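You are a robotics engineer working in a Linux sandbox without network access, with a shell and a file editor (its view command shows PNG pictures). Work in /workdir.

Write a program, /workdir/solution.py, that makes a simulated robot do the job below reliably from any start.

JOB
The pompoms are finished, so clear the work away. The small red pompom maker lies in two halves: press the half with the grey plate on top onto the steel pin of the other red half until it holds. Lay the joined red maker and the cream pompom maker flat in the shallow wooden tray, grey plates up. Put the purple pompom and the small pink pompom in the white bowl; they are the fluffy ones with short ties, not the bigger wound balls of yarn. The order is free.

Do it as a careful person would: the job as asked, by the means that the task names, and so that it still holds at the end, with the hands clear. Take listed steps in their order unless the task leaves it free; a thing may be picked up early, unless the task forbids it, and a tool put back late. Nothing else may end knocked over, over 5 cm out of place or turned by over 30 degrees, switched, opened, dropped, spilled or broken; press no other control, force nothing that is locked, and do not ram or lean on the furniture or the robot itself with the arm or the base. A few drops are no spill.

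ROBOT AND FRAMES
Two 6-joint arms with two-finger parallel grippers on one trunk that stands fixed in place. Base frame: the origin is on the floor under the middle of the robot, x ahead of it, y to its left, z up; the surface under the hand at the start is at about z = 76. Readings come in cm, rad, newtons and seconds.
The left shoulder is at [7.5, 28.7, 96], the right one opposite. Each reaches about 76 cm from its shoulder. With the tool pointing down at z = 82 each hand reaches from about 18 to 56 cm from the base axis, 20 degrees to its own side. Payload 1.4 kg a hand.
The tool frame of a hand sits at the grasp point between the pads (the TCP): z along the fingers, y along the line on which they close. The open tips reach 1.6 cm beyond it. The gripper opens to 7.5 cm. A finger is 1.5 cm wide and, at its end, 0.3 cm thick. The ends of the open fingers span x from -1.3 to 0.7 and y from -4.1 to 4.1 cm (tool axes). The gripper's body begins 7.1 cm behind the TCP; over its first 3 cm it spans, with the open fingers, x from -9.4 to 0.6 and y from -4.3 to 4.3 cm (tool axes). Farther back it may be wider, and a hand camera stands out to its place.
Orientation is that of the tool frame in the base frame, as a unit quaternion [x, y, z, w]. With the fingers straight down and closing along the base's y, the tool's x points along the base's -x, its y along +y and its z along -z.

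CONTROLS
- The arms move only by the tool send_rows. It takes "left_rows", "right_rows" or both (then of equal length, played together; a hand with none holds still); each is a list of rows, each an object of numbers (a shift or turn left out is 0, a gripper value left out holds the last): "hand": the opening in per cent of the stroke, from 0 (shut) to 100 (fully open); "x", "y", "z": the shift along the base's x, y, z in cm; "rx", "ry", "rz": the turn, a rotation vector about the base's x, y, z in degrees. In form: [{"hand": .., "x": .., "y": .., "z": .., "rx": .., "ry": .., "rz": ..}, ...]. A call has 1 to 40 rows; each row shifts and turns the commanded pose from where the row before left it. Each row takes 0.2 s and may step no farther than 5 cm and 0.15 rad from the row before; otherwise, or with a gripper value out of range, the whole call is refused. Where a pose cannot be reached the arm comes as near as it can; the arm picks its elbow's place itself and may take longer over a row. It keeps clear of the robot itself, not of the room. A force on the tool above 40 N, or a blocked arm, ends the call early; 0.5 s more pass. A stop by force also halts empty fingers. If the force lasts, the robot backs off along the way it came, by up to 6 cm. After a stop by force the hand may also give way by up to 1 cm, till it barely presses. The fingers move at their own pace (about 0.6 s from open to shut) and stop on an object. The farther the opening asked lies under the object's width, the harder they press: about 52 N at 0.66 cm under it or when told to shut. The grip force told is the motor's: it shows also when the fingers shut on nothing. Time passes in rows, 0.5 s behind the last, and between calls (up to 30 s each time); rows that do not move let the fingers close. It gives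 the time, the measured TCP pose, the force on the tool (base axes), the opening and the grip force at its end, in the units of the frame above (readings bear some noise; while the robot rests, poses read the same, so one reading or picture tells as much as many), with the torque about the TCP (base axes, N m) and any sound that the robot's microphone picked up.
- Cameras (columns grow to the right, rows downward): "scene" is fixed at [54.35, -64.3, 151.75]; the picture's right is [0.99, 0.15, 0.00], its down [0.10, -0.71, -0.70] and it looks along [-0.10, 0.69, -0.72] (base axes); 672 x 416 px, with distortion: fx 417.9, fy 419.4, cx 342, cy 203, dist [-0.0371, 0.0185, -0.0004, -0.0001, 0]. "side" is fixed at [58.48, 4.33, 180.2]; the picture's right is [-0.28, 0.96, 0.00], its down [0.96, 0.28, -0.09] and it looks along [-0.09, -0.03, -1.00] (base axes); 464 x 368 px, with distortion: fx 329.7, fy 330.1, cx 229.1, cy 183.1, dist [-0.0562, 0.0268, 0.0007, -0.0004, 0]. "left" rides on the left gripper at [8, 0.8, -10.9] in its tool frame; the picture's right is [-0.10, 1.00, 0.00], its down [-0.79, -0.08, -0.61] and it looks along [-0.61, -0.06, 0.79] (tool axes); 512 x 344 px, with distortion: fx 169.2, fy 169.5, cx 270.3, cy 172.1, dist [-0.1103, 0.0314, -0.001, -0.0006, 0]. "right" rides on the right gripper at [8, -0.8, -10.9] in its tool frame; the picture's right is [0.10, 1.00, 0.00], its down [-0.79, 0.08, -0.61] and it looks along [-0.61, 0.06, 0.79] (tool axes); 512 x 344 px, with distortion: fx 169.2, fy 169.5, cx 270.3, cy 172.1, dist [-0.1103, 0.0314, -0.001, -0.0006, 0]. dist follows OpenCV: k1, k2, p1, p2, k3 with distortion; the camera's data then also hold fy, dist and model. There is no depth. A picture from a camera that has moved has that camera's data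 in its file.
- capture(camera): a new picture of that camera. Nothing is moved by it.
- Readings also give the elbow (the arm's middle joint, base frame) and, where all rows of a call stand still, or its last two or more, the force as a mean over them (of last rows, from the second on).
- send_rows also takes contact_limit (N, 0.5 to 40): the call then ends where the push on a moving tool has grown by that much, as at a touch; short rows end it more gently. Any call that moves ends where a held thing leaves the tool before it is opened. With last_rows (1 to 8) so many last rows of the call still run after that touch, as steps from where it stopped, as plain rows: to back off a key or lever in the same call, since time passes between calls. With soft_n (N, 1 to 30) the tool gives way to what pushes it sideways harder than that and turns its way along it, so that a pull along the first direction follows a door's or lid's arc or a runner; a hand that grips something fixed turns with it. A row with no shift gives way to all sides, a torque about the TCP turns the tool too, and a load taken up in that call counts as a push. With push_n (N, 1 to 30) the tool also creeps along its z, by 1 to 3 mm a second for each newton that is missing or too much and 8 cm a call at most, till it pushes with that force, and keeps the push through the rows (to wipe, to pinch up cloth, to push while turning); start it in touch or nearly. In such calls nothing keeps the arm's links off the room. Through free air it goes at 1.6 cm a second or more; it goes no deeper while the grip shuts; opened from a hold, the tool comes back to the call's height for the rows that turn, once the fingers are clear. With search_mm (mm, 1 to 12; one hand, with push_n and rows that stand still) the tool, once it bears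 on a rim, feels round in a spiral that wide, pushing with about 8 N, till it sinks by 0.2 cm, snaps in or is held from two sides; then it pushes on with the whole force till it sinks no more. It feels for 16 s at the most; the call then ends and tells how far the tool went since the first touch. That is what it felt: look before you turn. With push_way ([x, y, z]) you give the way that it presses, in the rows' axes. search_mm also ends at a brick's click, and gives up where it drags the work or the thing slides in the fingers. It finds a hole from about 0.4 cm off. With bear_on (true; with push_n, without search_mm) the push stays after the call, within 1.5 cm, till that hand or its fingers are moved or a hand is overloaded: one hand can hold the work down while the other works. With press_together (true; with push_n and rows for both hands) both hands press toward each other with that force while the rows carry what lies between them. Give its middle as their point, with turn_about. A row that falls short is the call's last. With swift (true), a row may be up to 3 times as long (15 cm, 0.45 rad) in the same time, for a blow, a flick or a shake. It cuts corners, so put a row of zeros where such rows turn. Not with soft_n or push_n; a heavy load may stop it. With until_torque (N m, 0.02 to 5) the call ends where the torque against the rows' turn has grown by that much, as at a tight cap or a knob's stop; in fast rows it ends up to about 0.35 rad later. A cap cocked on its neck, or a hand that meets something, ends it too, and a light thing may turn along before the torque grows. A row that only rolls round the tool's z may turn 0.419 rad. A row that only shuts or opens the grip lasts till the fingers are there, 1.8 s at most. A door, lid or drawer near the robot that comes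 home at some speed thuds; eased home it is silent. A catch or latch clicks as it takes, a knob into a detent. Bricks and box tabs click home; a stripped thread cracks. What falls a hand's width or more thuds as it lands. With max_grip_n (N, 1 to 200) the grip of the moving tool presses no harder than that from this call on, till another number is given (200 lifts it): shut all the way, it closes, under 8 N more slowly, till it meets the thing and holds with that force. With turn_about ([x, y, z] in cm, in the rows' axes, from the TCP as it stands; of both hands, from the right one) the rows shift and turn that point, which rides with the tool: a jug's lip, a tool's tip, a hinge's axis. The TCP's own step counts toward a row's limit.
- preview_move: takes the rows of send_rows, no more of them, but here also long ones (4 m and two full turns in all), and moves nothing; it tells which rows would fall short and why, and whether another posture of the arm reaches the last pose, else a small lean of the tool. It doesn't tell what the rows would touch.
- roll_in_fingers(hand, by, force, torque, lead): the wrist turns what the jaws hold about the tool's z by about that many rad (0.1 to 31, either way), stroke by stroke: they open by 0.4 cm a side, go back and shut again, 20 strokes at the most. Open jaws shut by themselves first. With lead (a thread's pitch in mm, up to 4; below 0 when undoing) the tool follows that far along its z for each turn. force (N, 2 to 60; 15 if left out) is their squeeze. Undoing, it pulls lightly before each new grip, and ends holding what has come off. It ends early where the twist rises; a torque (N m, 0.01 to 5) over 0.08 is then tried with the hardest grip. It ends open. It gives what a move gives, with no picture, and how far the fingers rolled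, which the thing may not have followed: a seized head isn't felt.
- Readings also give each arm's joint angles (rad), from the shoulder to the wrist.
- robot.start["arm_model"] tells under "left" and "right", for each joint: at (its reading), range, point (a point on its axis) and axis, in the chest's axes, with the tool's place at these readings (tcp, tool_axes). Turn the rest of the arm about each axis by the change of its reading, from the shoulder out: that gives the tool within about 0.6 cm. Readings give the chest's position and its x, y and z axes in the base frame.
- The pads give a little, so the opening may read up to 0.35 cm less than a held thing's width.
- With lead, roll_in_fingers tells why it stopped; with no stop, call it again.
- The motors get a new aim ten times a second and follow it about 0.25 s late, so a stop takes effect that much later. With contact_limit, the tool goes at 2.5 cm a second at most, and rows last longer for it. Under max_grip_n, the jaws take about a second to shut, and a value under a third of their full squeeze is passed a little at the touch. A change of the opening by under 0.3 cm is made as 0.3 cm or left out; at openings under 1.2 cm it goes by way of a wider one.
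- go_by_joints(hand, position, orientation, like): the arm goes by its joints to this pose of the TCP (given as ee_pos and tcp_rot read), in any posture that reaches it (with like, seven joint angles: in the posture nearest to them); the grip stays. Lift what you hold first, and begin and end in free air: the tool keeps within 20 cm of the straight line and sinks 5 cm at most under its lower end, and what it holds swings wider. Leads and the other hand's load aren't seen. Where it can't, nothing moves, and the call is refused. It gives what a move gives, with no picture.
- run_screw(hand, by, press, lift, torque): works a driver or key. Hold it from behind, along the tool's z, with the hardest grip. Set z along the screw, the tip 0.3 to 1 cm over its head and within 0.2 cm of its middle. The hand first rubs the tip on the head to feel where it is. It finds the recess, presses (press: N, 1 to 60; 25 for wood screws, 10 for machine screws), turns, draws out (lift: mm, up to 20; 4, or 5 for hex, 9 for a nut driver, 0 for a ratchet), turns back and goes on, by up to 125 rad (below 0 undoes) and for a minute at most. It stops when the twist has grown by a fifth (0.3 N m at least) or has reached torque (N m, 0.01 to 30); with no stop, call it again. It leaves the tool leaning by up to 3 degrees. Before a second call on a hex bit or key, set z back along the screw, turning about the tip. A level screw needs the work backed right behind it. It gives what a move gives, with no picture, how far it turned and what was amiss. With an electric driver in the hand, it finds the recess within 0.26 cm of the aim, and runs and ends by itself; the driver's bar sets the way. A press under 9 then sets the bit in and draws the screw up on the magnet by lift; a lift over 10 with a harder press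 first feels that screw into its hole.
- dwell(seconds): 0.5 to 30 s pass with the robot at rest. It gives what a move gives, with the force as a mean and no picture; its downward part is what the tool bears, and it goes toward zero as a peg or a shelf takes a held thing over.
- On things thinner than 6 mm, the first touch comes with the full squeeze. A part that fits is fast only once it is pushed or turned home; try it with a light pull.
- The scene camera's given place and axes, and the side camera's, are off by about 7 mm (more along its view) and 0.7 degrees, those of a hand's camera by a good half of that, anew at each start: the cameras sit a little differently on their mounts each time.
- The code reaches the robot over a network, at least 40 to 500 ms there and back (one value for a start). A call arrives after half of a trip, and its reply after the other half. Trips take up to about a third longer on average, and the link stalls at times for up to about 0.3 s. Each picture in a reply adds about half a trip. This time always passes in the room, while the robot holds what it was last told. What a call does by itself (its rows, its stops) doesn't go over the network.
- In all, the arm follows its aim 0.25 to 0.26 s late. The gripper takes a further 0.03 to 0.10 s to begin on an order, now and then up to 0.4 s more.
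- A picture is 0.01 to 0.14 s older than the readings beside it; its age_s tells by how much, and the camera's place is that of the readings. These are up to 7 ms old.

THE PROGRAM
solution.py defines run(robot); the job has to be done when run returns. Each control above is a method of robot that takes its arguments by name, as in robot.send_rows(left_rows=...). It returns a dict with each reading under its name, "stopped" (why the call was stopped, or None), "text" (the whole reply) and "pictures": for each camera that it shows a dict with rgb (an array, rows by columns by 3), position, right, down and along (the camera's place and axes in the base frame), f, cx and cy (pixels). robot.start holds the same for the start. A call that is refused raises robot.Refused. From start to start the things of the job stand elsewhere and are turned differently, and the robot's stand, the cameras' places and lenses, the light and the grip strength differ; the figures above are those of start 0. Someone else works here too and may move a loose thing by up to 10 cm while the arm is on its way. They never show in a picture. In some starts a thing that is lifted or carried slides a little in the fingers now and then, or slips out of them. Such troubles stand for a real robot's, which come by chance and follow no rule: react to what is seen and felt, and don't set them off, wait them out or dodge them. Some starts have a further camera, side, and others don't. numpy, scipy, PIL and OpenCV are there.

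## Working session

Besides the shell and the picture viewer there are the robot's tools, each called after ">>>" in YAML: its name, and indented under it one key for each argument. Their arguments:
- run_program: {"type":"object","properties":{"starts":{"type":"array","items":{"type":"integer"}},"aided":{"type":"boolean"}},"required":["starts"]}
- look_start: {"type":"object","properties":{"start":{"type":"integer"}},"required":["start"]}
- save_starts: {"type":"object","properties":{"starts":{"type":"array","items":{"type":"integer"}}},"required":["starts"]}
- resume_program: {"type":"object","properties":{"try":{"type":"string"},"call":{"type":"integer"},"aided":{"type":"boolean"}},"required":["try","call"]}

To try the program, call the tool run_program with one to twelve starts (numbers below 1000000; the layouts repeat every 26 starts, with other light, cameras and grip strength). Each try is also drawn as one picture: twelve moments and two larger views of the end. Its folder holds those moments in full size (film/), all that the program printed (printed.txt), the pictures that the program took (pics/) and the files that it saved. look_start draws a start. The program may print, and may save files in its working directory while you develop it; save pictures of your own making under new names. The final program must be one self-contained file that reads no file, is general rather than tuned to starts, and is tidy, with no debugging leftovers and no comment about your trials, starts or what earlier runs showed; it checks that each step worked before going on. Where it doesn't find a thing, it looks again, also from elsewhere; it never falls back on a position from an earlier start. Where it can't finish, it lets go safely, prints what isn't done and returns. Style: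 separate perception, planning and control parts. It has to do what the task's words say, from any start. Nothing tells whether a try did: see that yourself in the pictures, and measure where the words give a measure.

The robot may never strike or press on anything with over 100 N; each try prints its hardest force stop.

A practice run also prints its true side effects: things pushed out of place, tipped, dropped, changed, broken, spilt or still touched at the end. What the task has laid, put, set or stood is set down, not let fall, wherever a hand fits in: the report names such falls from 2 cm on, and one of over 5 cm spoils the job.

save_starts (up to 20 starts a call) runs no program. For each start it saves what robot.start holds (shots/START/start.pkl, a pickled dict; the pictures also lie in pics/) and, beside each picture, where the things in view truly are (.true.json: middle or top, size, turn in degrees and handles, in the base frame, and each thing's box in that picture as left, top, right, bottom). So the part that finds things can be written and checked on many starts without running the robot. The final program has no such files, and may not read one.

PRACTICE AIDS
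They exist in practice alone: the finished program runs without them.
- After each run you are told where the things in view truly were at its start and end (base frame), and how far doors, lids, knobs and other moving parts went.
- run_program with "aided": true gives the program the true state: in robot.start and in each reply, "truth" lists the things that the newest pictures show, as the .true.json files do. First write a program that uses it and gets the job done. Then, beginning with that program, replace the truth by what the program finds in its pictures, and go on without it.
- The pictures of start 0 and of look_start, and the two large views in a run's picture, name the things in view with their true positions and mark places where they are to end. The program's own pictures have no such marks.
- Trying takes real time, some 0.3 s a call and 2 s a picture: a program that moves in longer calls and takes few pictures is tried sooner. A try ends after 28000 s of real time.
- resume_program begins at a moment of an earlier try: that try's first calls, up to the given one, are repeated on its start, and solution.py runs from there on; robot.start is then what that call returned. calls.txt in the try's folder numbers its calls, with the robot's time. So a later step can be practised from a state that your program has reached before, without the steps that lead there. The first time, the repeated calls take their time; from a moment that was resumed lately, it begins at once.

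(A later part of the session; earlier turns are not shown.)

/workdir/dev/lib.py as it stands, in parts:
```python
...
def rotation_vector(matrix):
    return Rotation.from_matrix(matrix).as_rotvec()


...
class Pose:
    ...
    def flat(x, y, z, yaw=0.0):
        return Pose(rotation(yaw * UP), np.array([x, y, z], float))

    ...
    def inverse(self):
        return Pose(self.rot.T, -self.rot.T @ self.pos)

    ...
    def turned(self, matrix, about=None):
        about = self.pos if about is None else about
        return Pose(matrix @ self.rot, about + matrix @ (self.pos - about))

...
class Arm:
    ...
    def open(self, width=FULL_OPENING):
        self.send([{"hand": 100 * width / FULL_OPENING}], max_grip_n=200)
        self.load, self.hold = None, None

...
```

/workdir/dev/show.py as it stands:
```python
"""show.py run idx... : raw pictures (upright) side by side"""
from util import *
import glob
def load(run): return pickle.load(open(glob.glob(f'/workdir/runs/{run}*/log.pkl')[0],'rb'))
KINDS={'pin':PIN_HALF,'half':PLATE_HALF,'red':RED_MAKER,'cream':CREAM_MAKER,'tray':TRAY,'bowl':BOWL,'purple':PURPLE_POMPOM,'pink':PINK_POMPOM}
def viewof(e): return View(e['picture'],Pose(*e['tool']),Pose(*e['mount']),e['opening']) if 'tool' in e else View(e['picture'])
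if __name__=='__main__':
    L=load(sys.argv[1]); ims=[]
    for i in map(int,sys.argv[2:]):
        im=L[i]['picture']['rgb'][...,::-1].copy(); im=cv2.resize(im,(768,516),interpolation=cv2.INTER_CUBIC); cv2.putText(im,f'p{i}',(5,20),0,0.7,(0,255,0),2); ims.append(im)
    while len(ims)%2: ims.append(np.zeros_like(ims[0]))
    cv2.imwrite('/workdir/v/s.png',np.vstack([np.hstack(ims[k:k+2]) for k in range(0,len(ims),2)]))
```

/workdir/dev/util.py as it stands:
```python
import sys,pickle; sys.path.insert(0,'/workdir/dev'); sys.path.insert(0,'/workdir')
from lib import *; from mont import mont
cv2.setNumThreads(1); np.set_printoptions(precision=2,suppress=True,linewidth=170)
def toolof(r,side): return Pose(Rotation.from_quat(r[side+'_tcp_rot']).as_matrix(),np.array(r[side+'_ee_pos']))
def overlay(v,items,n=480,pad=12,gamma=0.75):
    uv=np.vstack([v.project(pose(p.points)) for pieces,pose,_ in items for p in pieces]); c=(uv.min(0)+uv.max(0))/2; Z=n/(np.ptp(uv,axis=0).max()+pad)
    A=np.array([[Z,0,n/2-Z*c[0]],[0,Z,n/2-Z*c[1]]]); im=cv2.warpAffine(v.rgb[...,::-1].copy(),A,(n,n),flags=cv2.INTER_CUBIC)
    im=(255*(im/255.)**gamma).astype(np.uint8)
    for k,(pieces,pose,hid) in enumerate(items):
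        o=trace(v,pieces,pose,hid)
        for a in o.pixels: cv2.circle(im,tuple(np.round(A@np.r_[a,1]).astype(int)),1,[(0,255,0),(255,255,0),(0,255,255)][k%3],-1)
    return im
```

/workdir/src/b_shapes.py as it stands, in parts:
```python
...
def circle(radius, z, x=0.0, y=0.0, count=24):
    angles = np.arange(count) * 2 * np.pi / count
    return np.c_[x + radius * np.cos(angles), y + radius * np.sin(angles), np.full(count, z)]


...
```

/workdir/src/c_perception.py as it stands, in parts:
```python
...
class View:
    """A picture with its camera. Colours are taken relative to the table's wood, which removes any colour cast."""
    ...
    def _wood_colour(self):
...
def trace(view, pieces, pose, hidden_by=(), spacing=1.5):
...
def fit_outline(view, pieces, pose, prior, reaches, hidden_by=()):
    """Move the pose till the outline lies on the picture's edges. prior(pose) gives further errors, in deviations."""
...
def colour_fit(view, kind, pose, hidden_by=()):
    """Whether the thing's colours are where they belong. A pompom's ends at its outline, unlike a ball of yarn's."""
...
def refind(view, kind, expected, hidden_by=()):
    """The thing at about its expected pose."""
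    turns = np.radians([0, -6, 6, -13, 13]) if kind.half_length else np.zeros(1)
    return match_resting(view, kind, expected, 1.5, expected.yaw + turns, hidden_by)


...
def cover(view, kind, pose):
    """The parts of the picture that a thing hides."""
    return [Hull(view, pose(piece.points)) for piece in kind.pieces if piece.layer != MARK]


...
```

View /workdir/v/s.png

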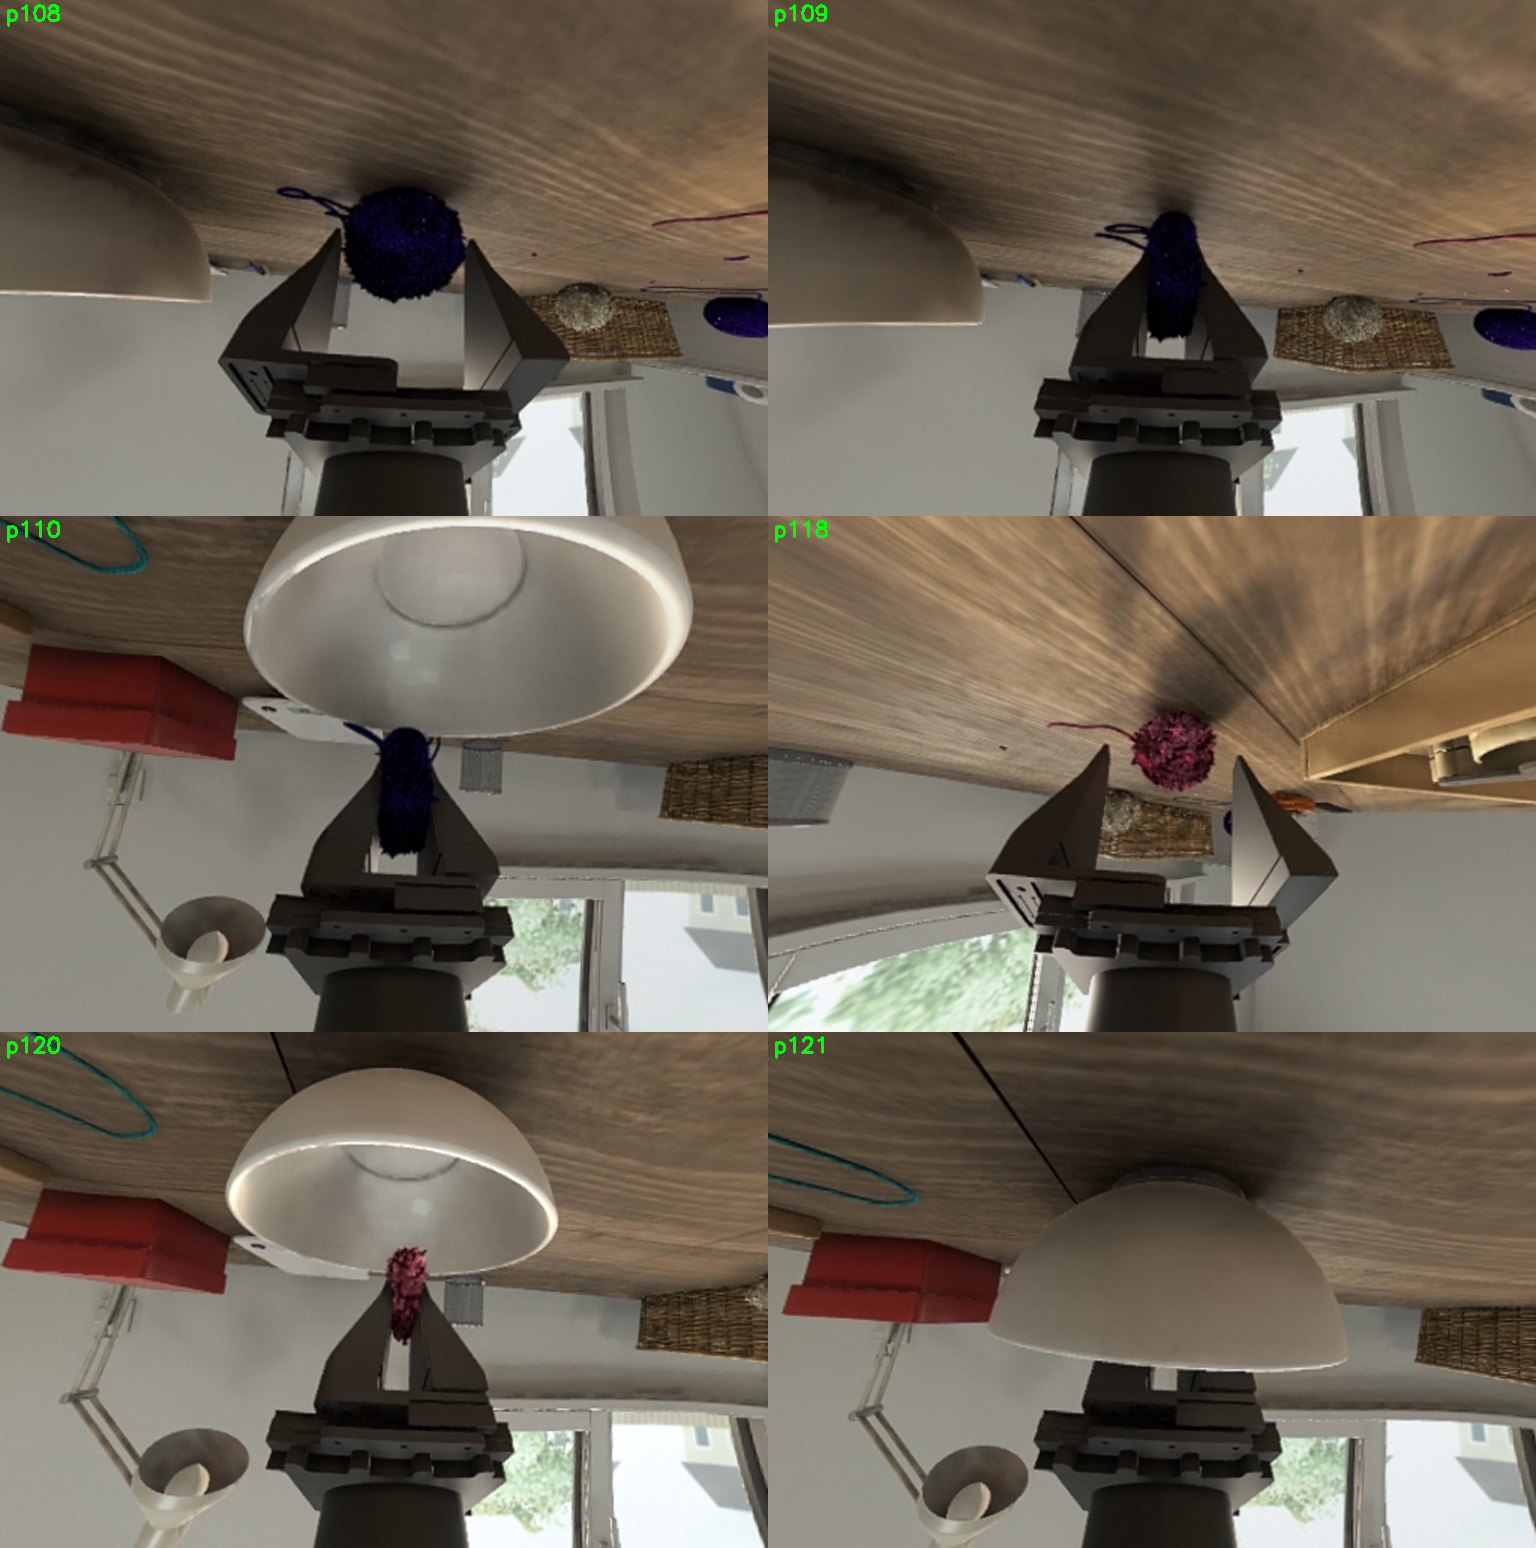

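```bash
cd /workdir/dev && cat > t8.py <<'E'
from show import *
L=load('009'); L8=load('008'); ims=[]
def full(v,items):
    im=cv2.resize(v.rgb[...,::-1].copy(),None,fx=1.5,fy=1.5,interpolation=cv2.INTER_CUBIC)
    for k,(pieces,pose,hid) in enumerate(items):
        for a in trace(v,pieces,pose,hid,3).pixels: cv2.circle(im,tuple(np.round(a*1.5+.25).astype(int)),1,[(0,255,0),(255,255,0)][k],-1)
    return im[::-1,::-1]
for e,k in ((L[110],'bowl'),(L[120],'bowl'),(L[73],'tray'),(L[77],'tray'),(L8[74],'tray'),(L8[75],'tray')):
    v=viewof(e); kind=KINDS[k]; exp=Pose.flat(68.6,-27.5,76) if k=='bowl' else Pose.flat(32.9,20.5,76,np.radians(-49))
    hid=cover(v,KINDS[e['load']],v.tool@Pose(*e['hold']).inverse()) if e['load'] else ()
    s=refind(v,kind,exp,hid); raw=s.pose.turned(s.turn.T,v.tool.pos); m=fit_outline(v,kind.pieces,raw,None,(),hid)
    print(k,round(s.score,2),'outline',round(m.score,2),'seen',round(m.seen_share,2),'col',round(colour_fit(v,kind,raw,hid),2),s.pose.pos,np.degrees(rotation_vector(s.turn)))
    ims.append(full(v,[(kind.pieces,exp,hid),(kind.pieces,raw,hid)]))
cv2.imwrite('/workdir/v/a.png',np.vstack([np.hstack(ims[k:k+2]) for k in range(0,6,2)]))
E
python3 t8.py
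```

```text
bowl 0.0 outline 0.68 seen 0.78 col 0.0 [ 68.84 -27.75  76.62] [0.06 1.23 0.  ]
bowl 0.73 outline 0.72 seen 0.91 col 1.0 [ 68.85 -27.7   76.62] [0.21 1.5  0.  ]
tray 0.18 outline 0.18 seen 0.66 col 1.0 [36.15 18.1  76.23] [-2.07  2.53  0.  ]
tray 0.3 outline 0.41 seen 0.44 col 1.0 [34.42 18.55 74.3 ] [-9.95  4.27  0.  ]
tray 0.19 outline 0.19 seen 0.55 col 1.0 [33.05 23.71 76.67] [ 0.93 -0.5   0.  ]
tray 0.12 outline 0.21 seen 0.3 col 1.0 [32.12 21.35 76.62] [-3.55  4.36  0.  ]
```

View /workdir/v/a.png

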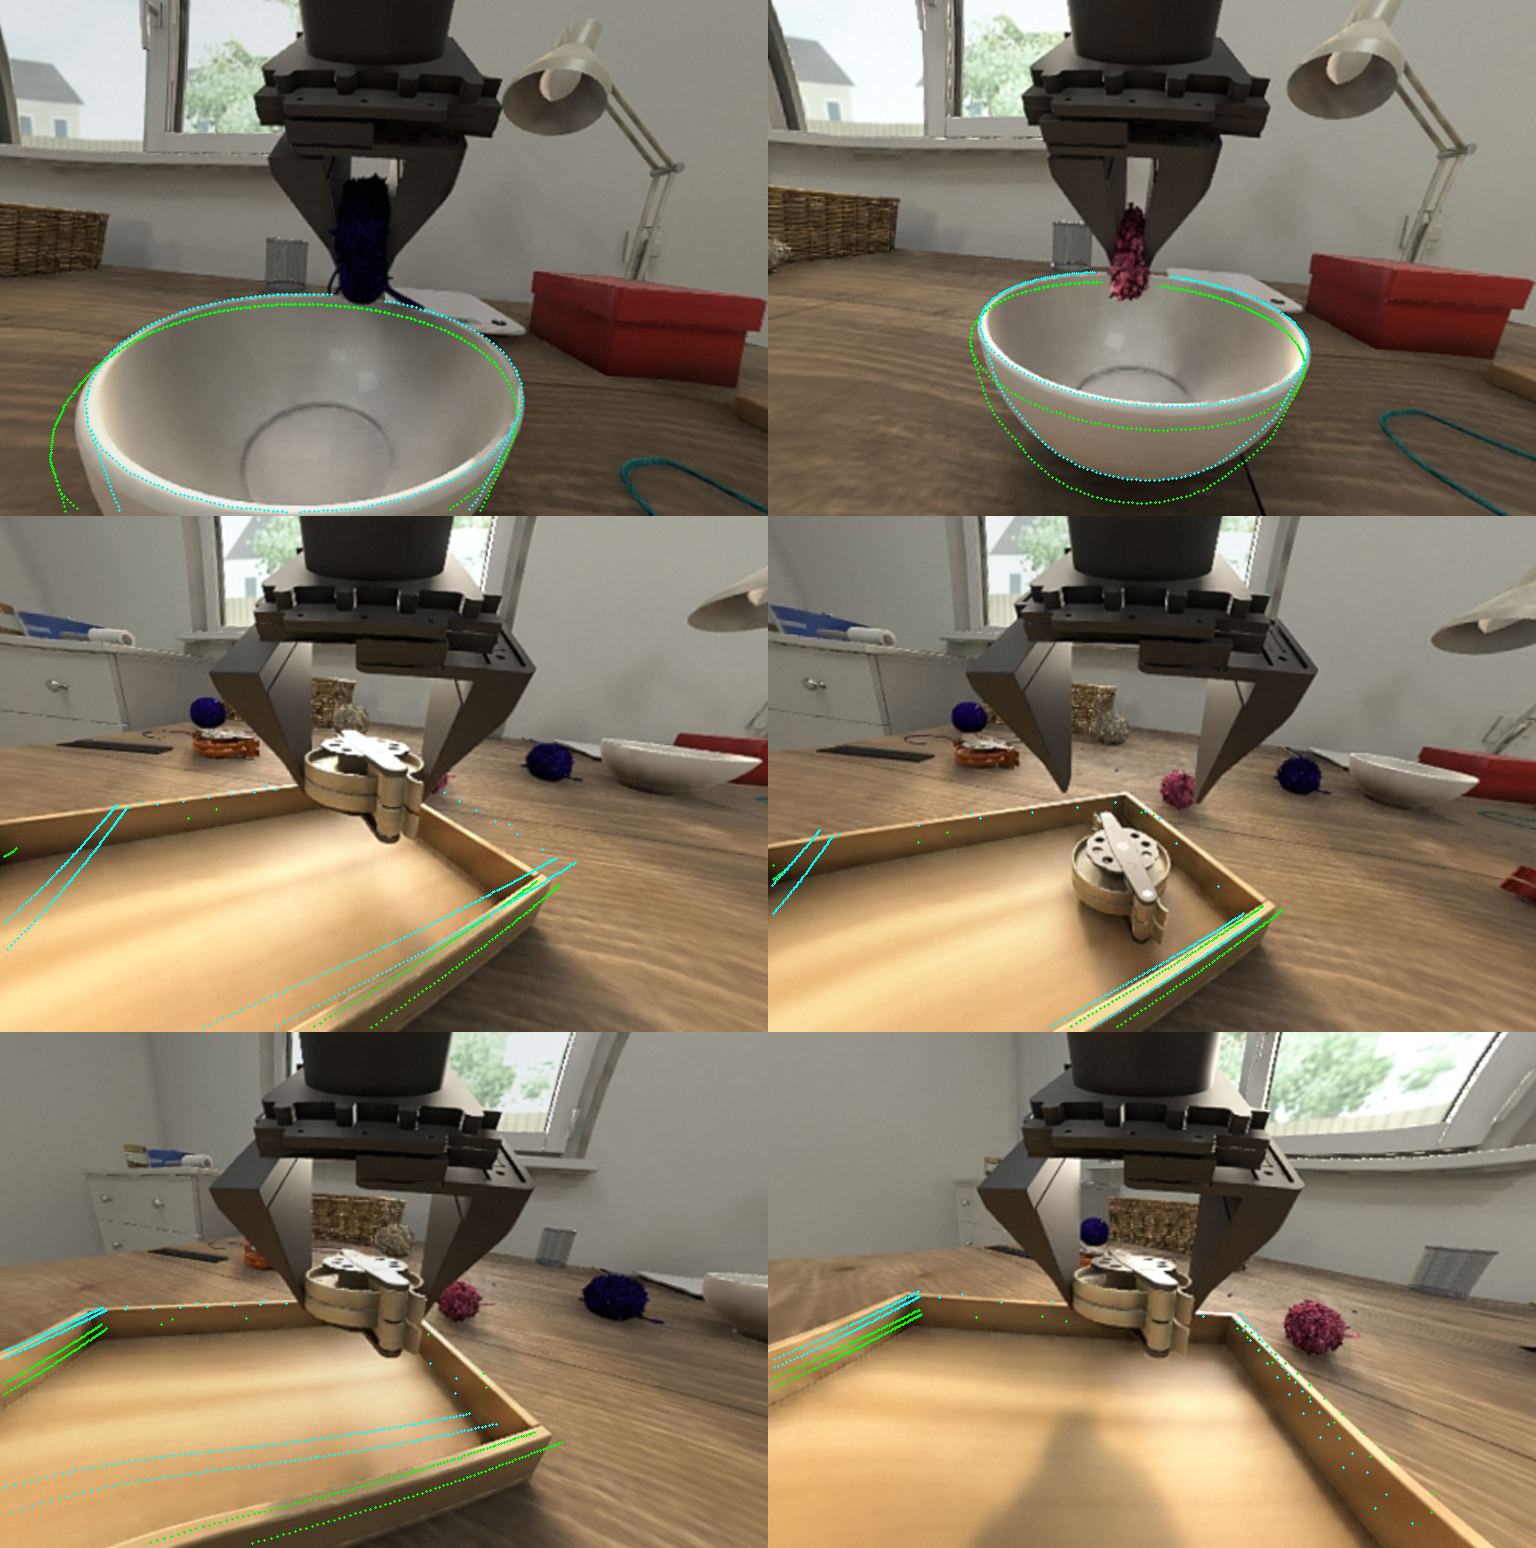

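```bash
cd /workdir && sed -n 76,112p runs/009_start3/printed.txt | cut -c1-170; grep "^2[34][0-9] " runs/009_start3/moves.txt | tail -9 | cut -c1-170; grep "^8[4-9] \|^9[0-6] " runs/009_start3/moves.txt | cut -c1-170
```

```text
   #224 lowered, off [0.14 0.03 0.02]
   #225 shut w 4.52 F 39.2
   #227 p42 hold half [-0.13  0.02  1.7 ] d [0.06 0.05 0.08] turn [-1.  -1.   0.1]
   #229 p43 hold half [-0.13  0.02  1.7 ] d [-0.  0.  0.] turn [ 0.  0. -0.]
   #229 p43 see pin NONE
Trying again: the red half with the pin is not where it was seen.
   #230 p44 hold half [-0.13  0.02  1.7 ] d [0. 0. 0.] turn [ 0.  0. -0.]
   #232 p45 hold half [-0.13  0.02  1.7 ] d [0. 0. 0.] turn [-0. -0.  0.]
   #232 place [ 39. -12.  76.] cost 0.5 lean 1
   #239 p46 hold half [-0.2   0.01  1.74] d [-0.07 -0.01  0.04] turn [0.3 2.3 0.1]
   #246 lowered, off [0.17 0.08 1.57]
   #247 TEXT ['stopped in row 1 (right hand): the force on the tool passed its limit at 40 N (the readings are from after the stop); the commanded pose is now the measure
#254 SURVEY tray:[32.9 20.5]e0.6 bowl:[ 68.8 -27.2]e0.7 half:[ 38.7 -12.6]e0.6 pin:[ 39.9 -11.5] cream:[56.9 -3.7] purple:[ 65.7 -10. ]e0.2 pink:[53.3 10.4]e0.4
ERRAND half ('half', 'direct')
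   #257 p49 see half 0.73 [ 39.71 -11.8   77.55] d [1.02 0.85 1.55] tilt [ 0.5 -2.8] err [0.41 0.7 ]
   #257 grasp right lean 0 az 39
   #259 p50 see half 0.81 [ 39.31 -11.83  77.51] d [-0.4  -0.03 -0.04] tilt [0.6 0.3] err [0.01 0.67]
   #262 p51 see half 0.81 [ 39.24 -11.81  77.46] d [-0.07  0.03 -0.05] tilt [-0.3  0.2] err [-0.06  0.69]
   #266 lowered, off [0.06 0.06 0.  ]
   #267 shut w 4.51 F 40.3
   #269 p52 hold half [-0.17  0.01  1.61] d [0.04 0.11 0.04] turn [ 0.2 -0.7  0.1]
   #271 p53 hold half [-0.17  0.01  1.61] d [0. 0. 0.] turn [ 0. -0. -0.]
   #271 p53 see pin NONE
Trying again: the red half with the pin is not where it was seen.
   #272 p54 hold half [-0.17  0.01  1.61] d [0. 0. 0.] turn [ 0.  0. -0.]
   #274 p55 hold half [-0.17  0.01  1.61] d [ 0.  0. -0.] turn [ 0.  0. -0.]
   #274 place [ 42. -21.  76.] cost 0.5 lean 1
   #279 p56 hold half [-0.17  0.01  1.61] d [-0. -0.  0.] turn [ 0. -0.  0.]
   #286 lowered, off [0.15 0.01 1.49]
#294 SURVEY tray:[32.9 20.5]e0.6 bowl:[ 68.8 -27.2]e0.7 half:[ 41.5 -21.5]e0.6 pin:MISSING cream:[56.9 -3.7] purple:[ 65.7 -10.1]e0.2 pink:[53.3 10.4]e0.4
#296 SURVEY pin:MISSING
#298 SURVEY pin:MISSING
#300 SURVEY pin:MISSING
#303 SURVEY pin:MISSING
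#305 SURVEY pin:MISSING
#307 SURVEY pin:MISSING
Trying again: the red half with the pin is not to be seen.
241 r 1  pos [ 39.14 -11.88  79.03] lag [1.49 0.75 2.13] [ 1.9 -3.  -0.9] F [3.2, 2.7, 9.8] w 4.52 39.3 t 331.0
242 r 1  pos [ 39.12 -11.87  79.  ] lag [1.59 0.84 2.4 ] [ 2.  -3.3 -0.8] F [3.9, 1.7, 13.5] w 4.52 38.9 t 332.1
243 r 1  pos [ 39.09 -11.89  78.98] lag [1.66 0.91 2.68] [ 2.  -3.3 -0.8] F [4.8, 2.4, 14.1] w 4.52 38.9 t 333.2
244 r 1  pos [ 39.07 -11.91  78.96] lag [1.74 0.96 2.96] [ 2.  -3.4 -0.8] F [5.0, 3.0, 16.1] w 4.52 38.8 t 334.2
245 r 1  pos [ 39.1  -11.95  78.93] lag [1.85 0.99 3.23] [ 2.1 -3.4 -0.8] F [5.6, 2.7, 16.6] w 4.52 39.3 t 335.3
246 r 1  pos [ 39.08 -11.96  78.97] lag [1.83 0.98 2.67] [ 2.2 -3.6 -0.8] F [4.3, 2.8, 14.2] w 4.52 39.0 t 336.3
247 r 1 {'max_grip_n': 200} pos [ 38.13 -12.52  77.7 ] lag [0. 0. 0.] [0. 0. 0.] F [0.3, 0.5, 1.5] w 5.71 0.1 t 337.5
248 r 8  pos [ 37.96 -12.7   85.86] lag [-0.17 -0.18 -0.84] [-0.5  0.7  0.1] F [4.5, 2.0, -1.0] w 5.71 0.0 t 340.0
249 r 1 {'max_grip_n': 200} pos [ 37.97 -12.7   85.86] lag [-0.16 -0.18 -0.84] [-0.4  0.7 -0. ] F [0.1, -0.2, -2.1] w 7.5 0.0 t 341.3
84 r 1  pos [42.84 -9.57 79.4 ] lag [0.42 0.42 1.28] [ 1.1 -0.7 -0.4] F [5.1, 1.2, 4.5] w 4.51 35.9 t 107.8
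86 r 1  pos [42.84 -9.56 79.36] lag [0.42 0.43 1.74] [ 1.1 -0.7 -0.4] F [4.9, 2.3, 7.0] w 4.51 36.0 t 109.6
87 r 1  pos [42.84 -9.53 79.32] lag [0.42 0.47 2.2 ] [ 1.3 -0.6 -0.4] F [4.2, 1.0, 9.3] w 4.51 36.3 t 110.7
88 r 1  pos [42.87 -9.57 79.29] lag [0.45 0.46 2.67] [ 1.6 -0.6 -0.6] F [3.6, 1.7, 10.6] w 4.51 36.0 t 111.7
89 r 1  pos [42.81 -9.49 79.24] lag [0.42 0.54 3.12] [ 1.9 -0.5 -0.4] F [1.0, -0.4, 12.7] w 4.51 35.8 t 112.8
90 r 1  pos [42.83 -9.51 79.19] lag [0.41 0.57 3.57] [ 2.4 -0.5 -0.3] F [-0.1, -0.7, 13.9] w 4.51 36.0 t 113.8
91 r 1  pos [42.78 -9.39 79.16] lag [0.36 0.73 4.04] [ 2.8 -0.5 -0.1] F [-0.3, -0.2, 15.5] w 4.51 36.1 t 114.9
92 r 1  pos [42.8  -9.37 79.05] lag [0.34 0.88 4.43] [ 3.2 -0.5  0. ] F [-3.9, -3.2, 15.2] w 4.51 36.6 t 116.0
93 r 4  pos [42.84 -9.46 79.26] lag [0.42 0.53 1.49] [ 2.  -0.7 -0.3] F [2.5, 0.1, 4.9] w 4.51 35.9 t 117.6
94 r 2  pos [42.35 -9.92 79.39] lag [-0.07  0.07 -0.38] [ 0.6  0.4 -0.2] F [4.0, 0.7, -1.5] w 4.51 35.5 t 118.9
95 r 1  pos [42.45 -9.82 80.27] lag [-0.31 -0.15 -0.81] [-0.2  0.8 -0.1] F [-1.6, -0.5, -1.7] w 4.51 36.1 t 119.9
96 r 1  pos [42.84 -9.7  80.94] lag [-0.19 -0.28 -0.83] [-0.6  0.9 -0.1] F [2.8, 0.4, -2.8] w 4.51 35.9 t 121.0
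```

```bash
cd /workdir/dev && cat > t9.py <<'E'
from show import *
L=load('009')
st=pickle.load(open('/workdir/shots/3/start.pkl','rb'))
for s in ('right','left'):
    w=View(st['pictures'][s])._wood_colour(); print('start',s,w/w.mean(),w.mean().round())
for i in (2,4,7,12,19,29,67,69,73,74,77,81,108,110,116,118,120,121):
    if 'tool' in L[i]: w=viewof(L[i])._wood_colour(); print(i,w/w.mean(),w.mean().round())
ims=[]
for s in (0,5,7,11,14,18,22,25,31):
    st=pickle.load(open(f'/workdir/shots/{s}/start.pkl','rb')); ims.append(st['pictures']['left']['rgb'][::-1,::-1,::-1])
cv2.imwrite('/workdir/v/a.png',np.vstack([np.hstack(ims[k:k+3]) for k in range(0,9,3)]))
E
python3 t9.py
```

```text
start right [1.24 1.01 0.75] 100.0
start left [1.23 1.01 0.76] 108.0
2 [1.22 1.   0.78] 86.0
4 [1.22 1.   0.77] 88.0
7 [1.24 1.01 0.75] 96.0
12 [1.24 1.01 0.75] 112.0
19 [1.23 1.01 0.76] 98.0
29 [1.23 1.01 0.76] 94.0
67 [1.22 1.01 0.77] 99.0
69 [1.2  1.01 0.79] 82.0
73 [1.25 1.01 0.74] 123.0
74 [1.25 1.02 0.74] 93.0
77 [1.25 1.01 0.74] 117.0
81 [1.21 1.01 0.78] 90.0
108 [1.21 1.01 0.79] 78.0
110 [1.09 1.01 0.9 ] 105.0
116 [1.23 1.01 0.76] 110.0
118 [1.24 1.01 0.76] 111.0
120 [1.19 1.01 0.8 ] 92.0
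121 [1.19 1.01 0.8 ] 70.0
```

View /workdir/v/a.png

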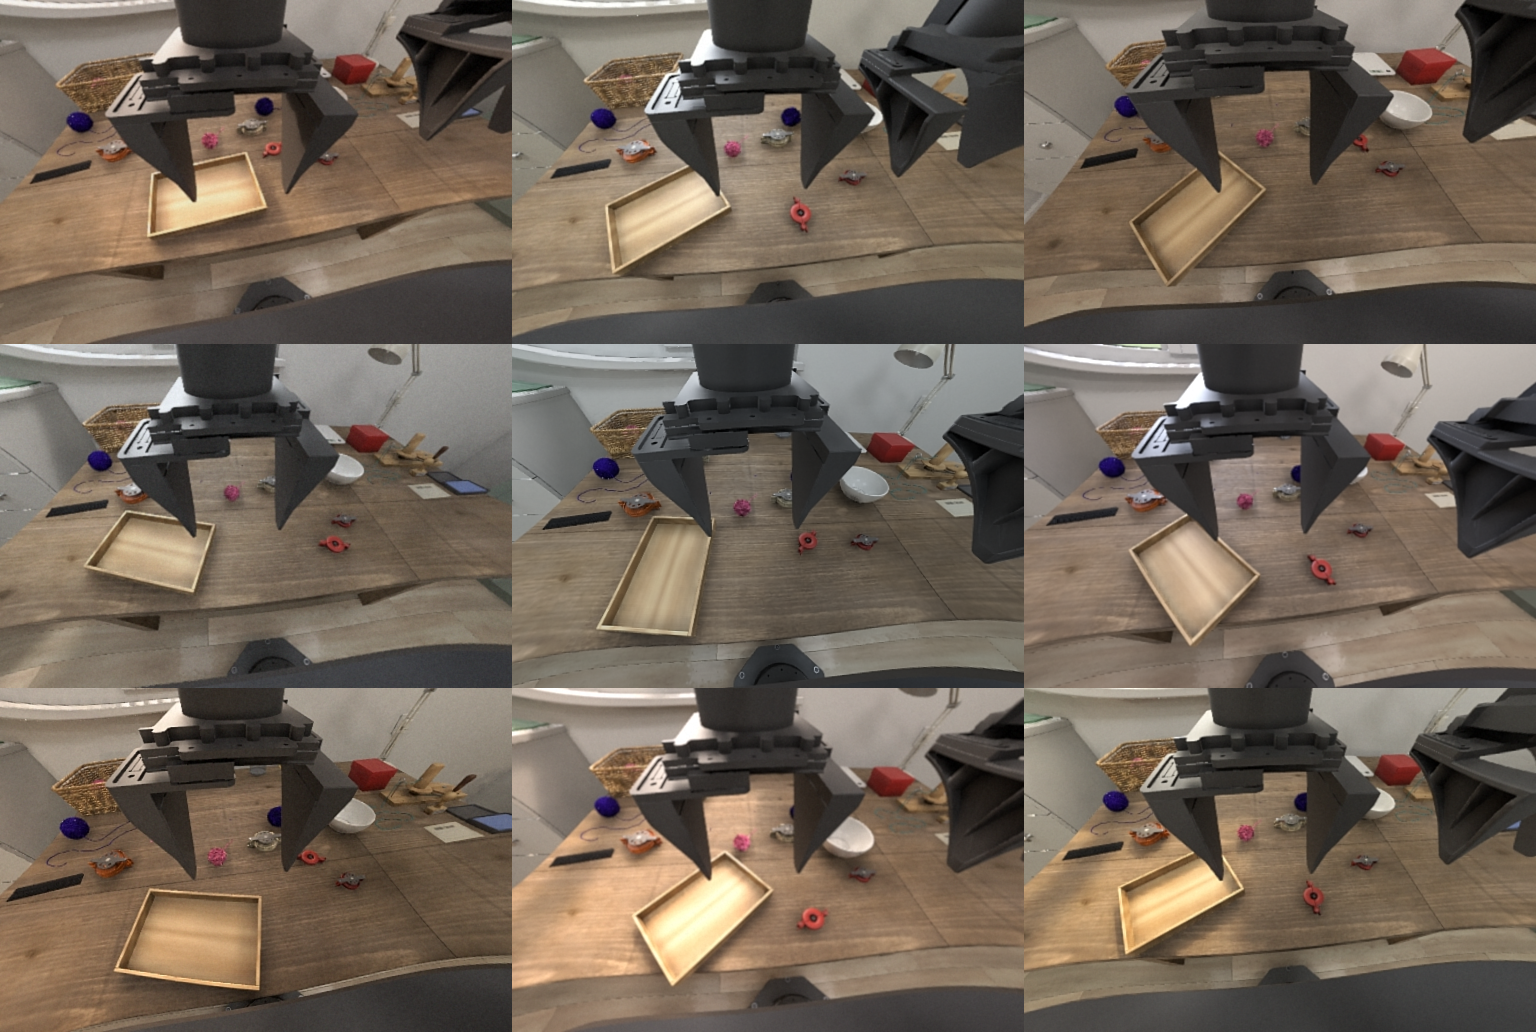

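```bash
cd /workdir/dev && cat > t10.py <<'E'
from show import *
L=load('009'); L8=load('008'); ims=[]
vs=[viewof(e) for e in (L[73],L[77],L8[74],L8[75])]+[View(pickle.load(open(f'/workdir/shots/{s}/start.pkl','rb'))['pictures']['left']) for s in (0,11,18,25,31)]
for v in vs:
    c=cv2.GaussianBlur(v.channels,(0,0),0.8); y=-c[...,2]/(c[...,0]+0.15)
    ims.append(cv2.applyColorMap(np.clip((y+0.1)/0.4*255,0,255).astype(np.uint8),cv2.COLORMAP_TURBO)[::-1,::-1])
cv2.imwrite('/workdir/v/a.png',np.vstack([np.hstack(ims[k:k+3]) for k in range(0,9,3)]))
E
python3 t10.py
```

```text
(no output)
```

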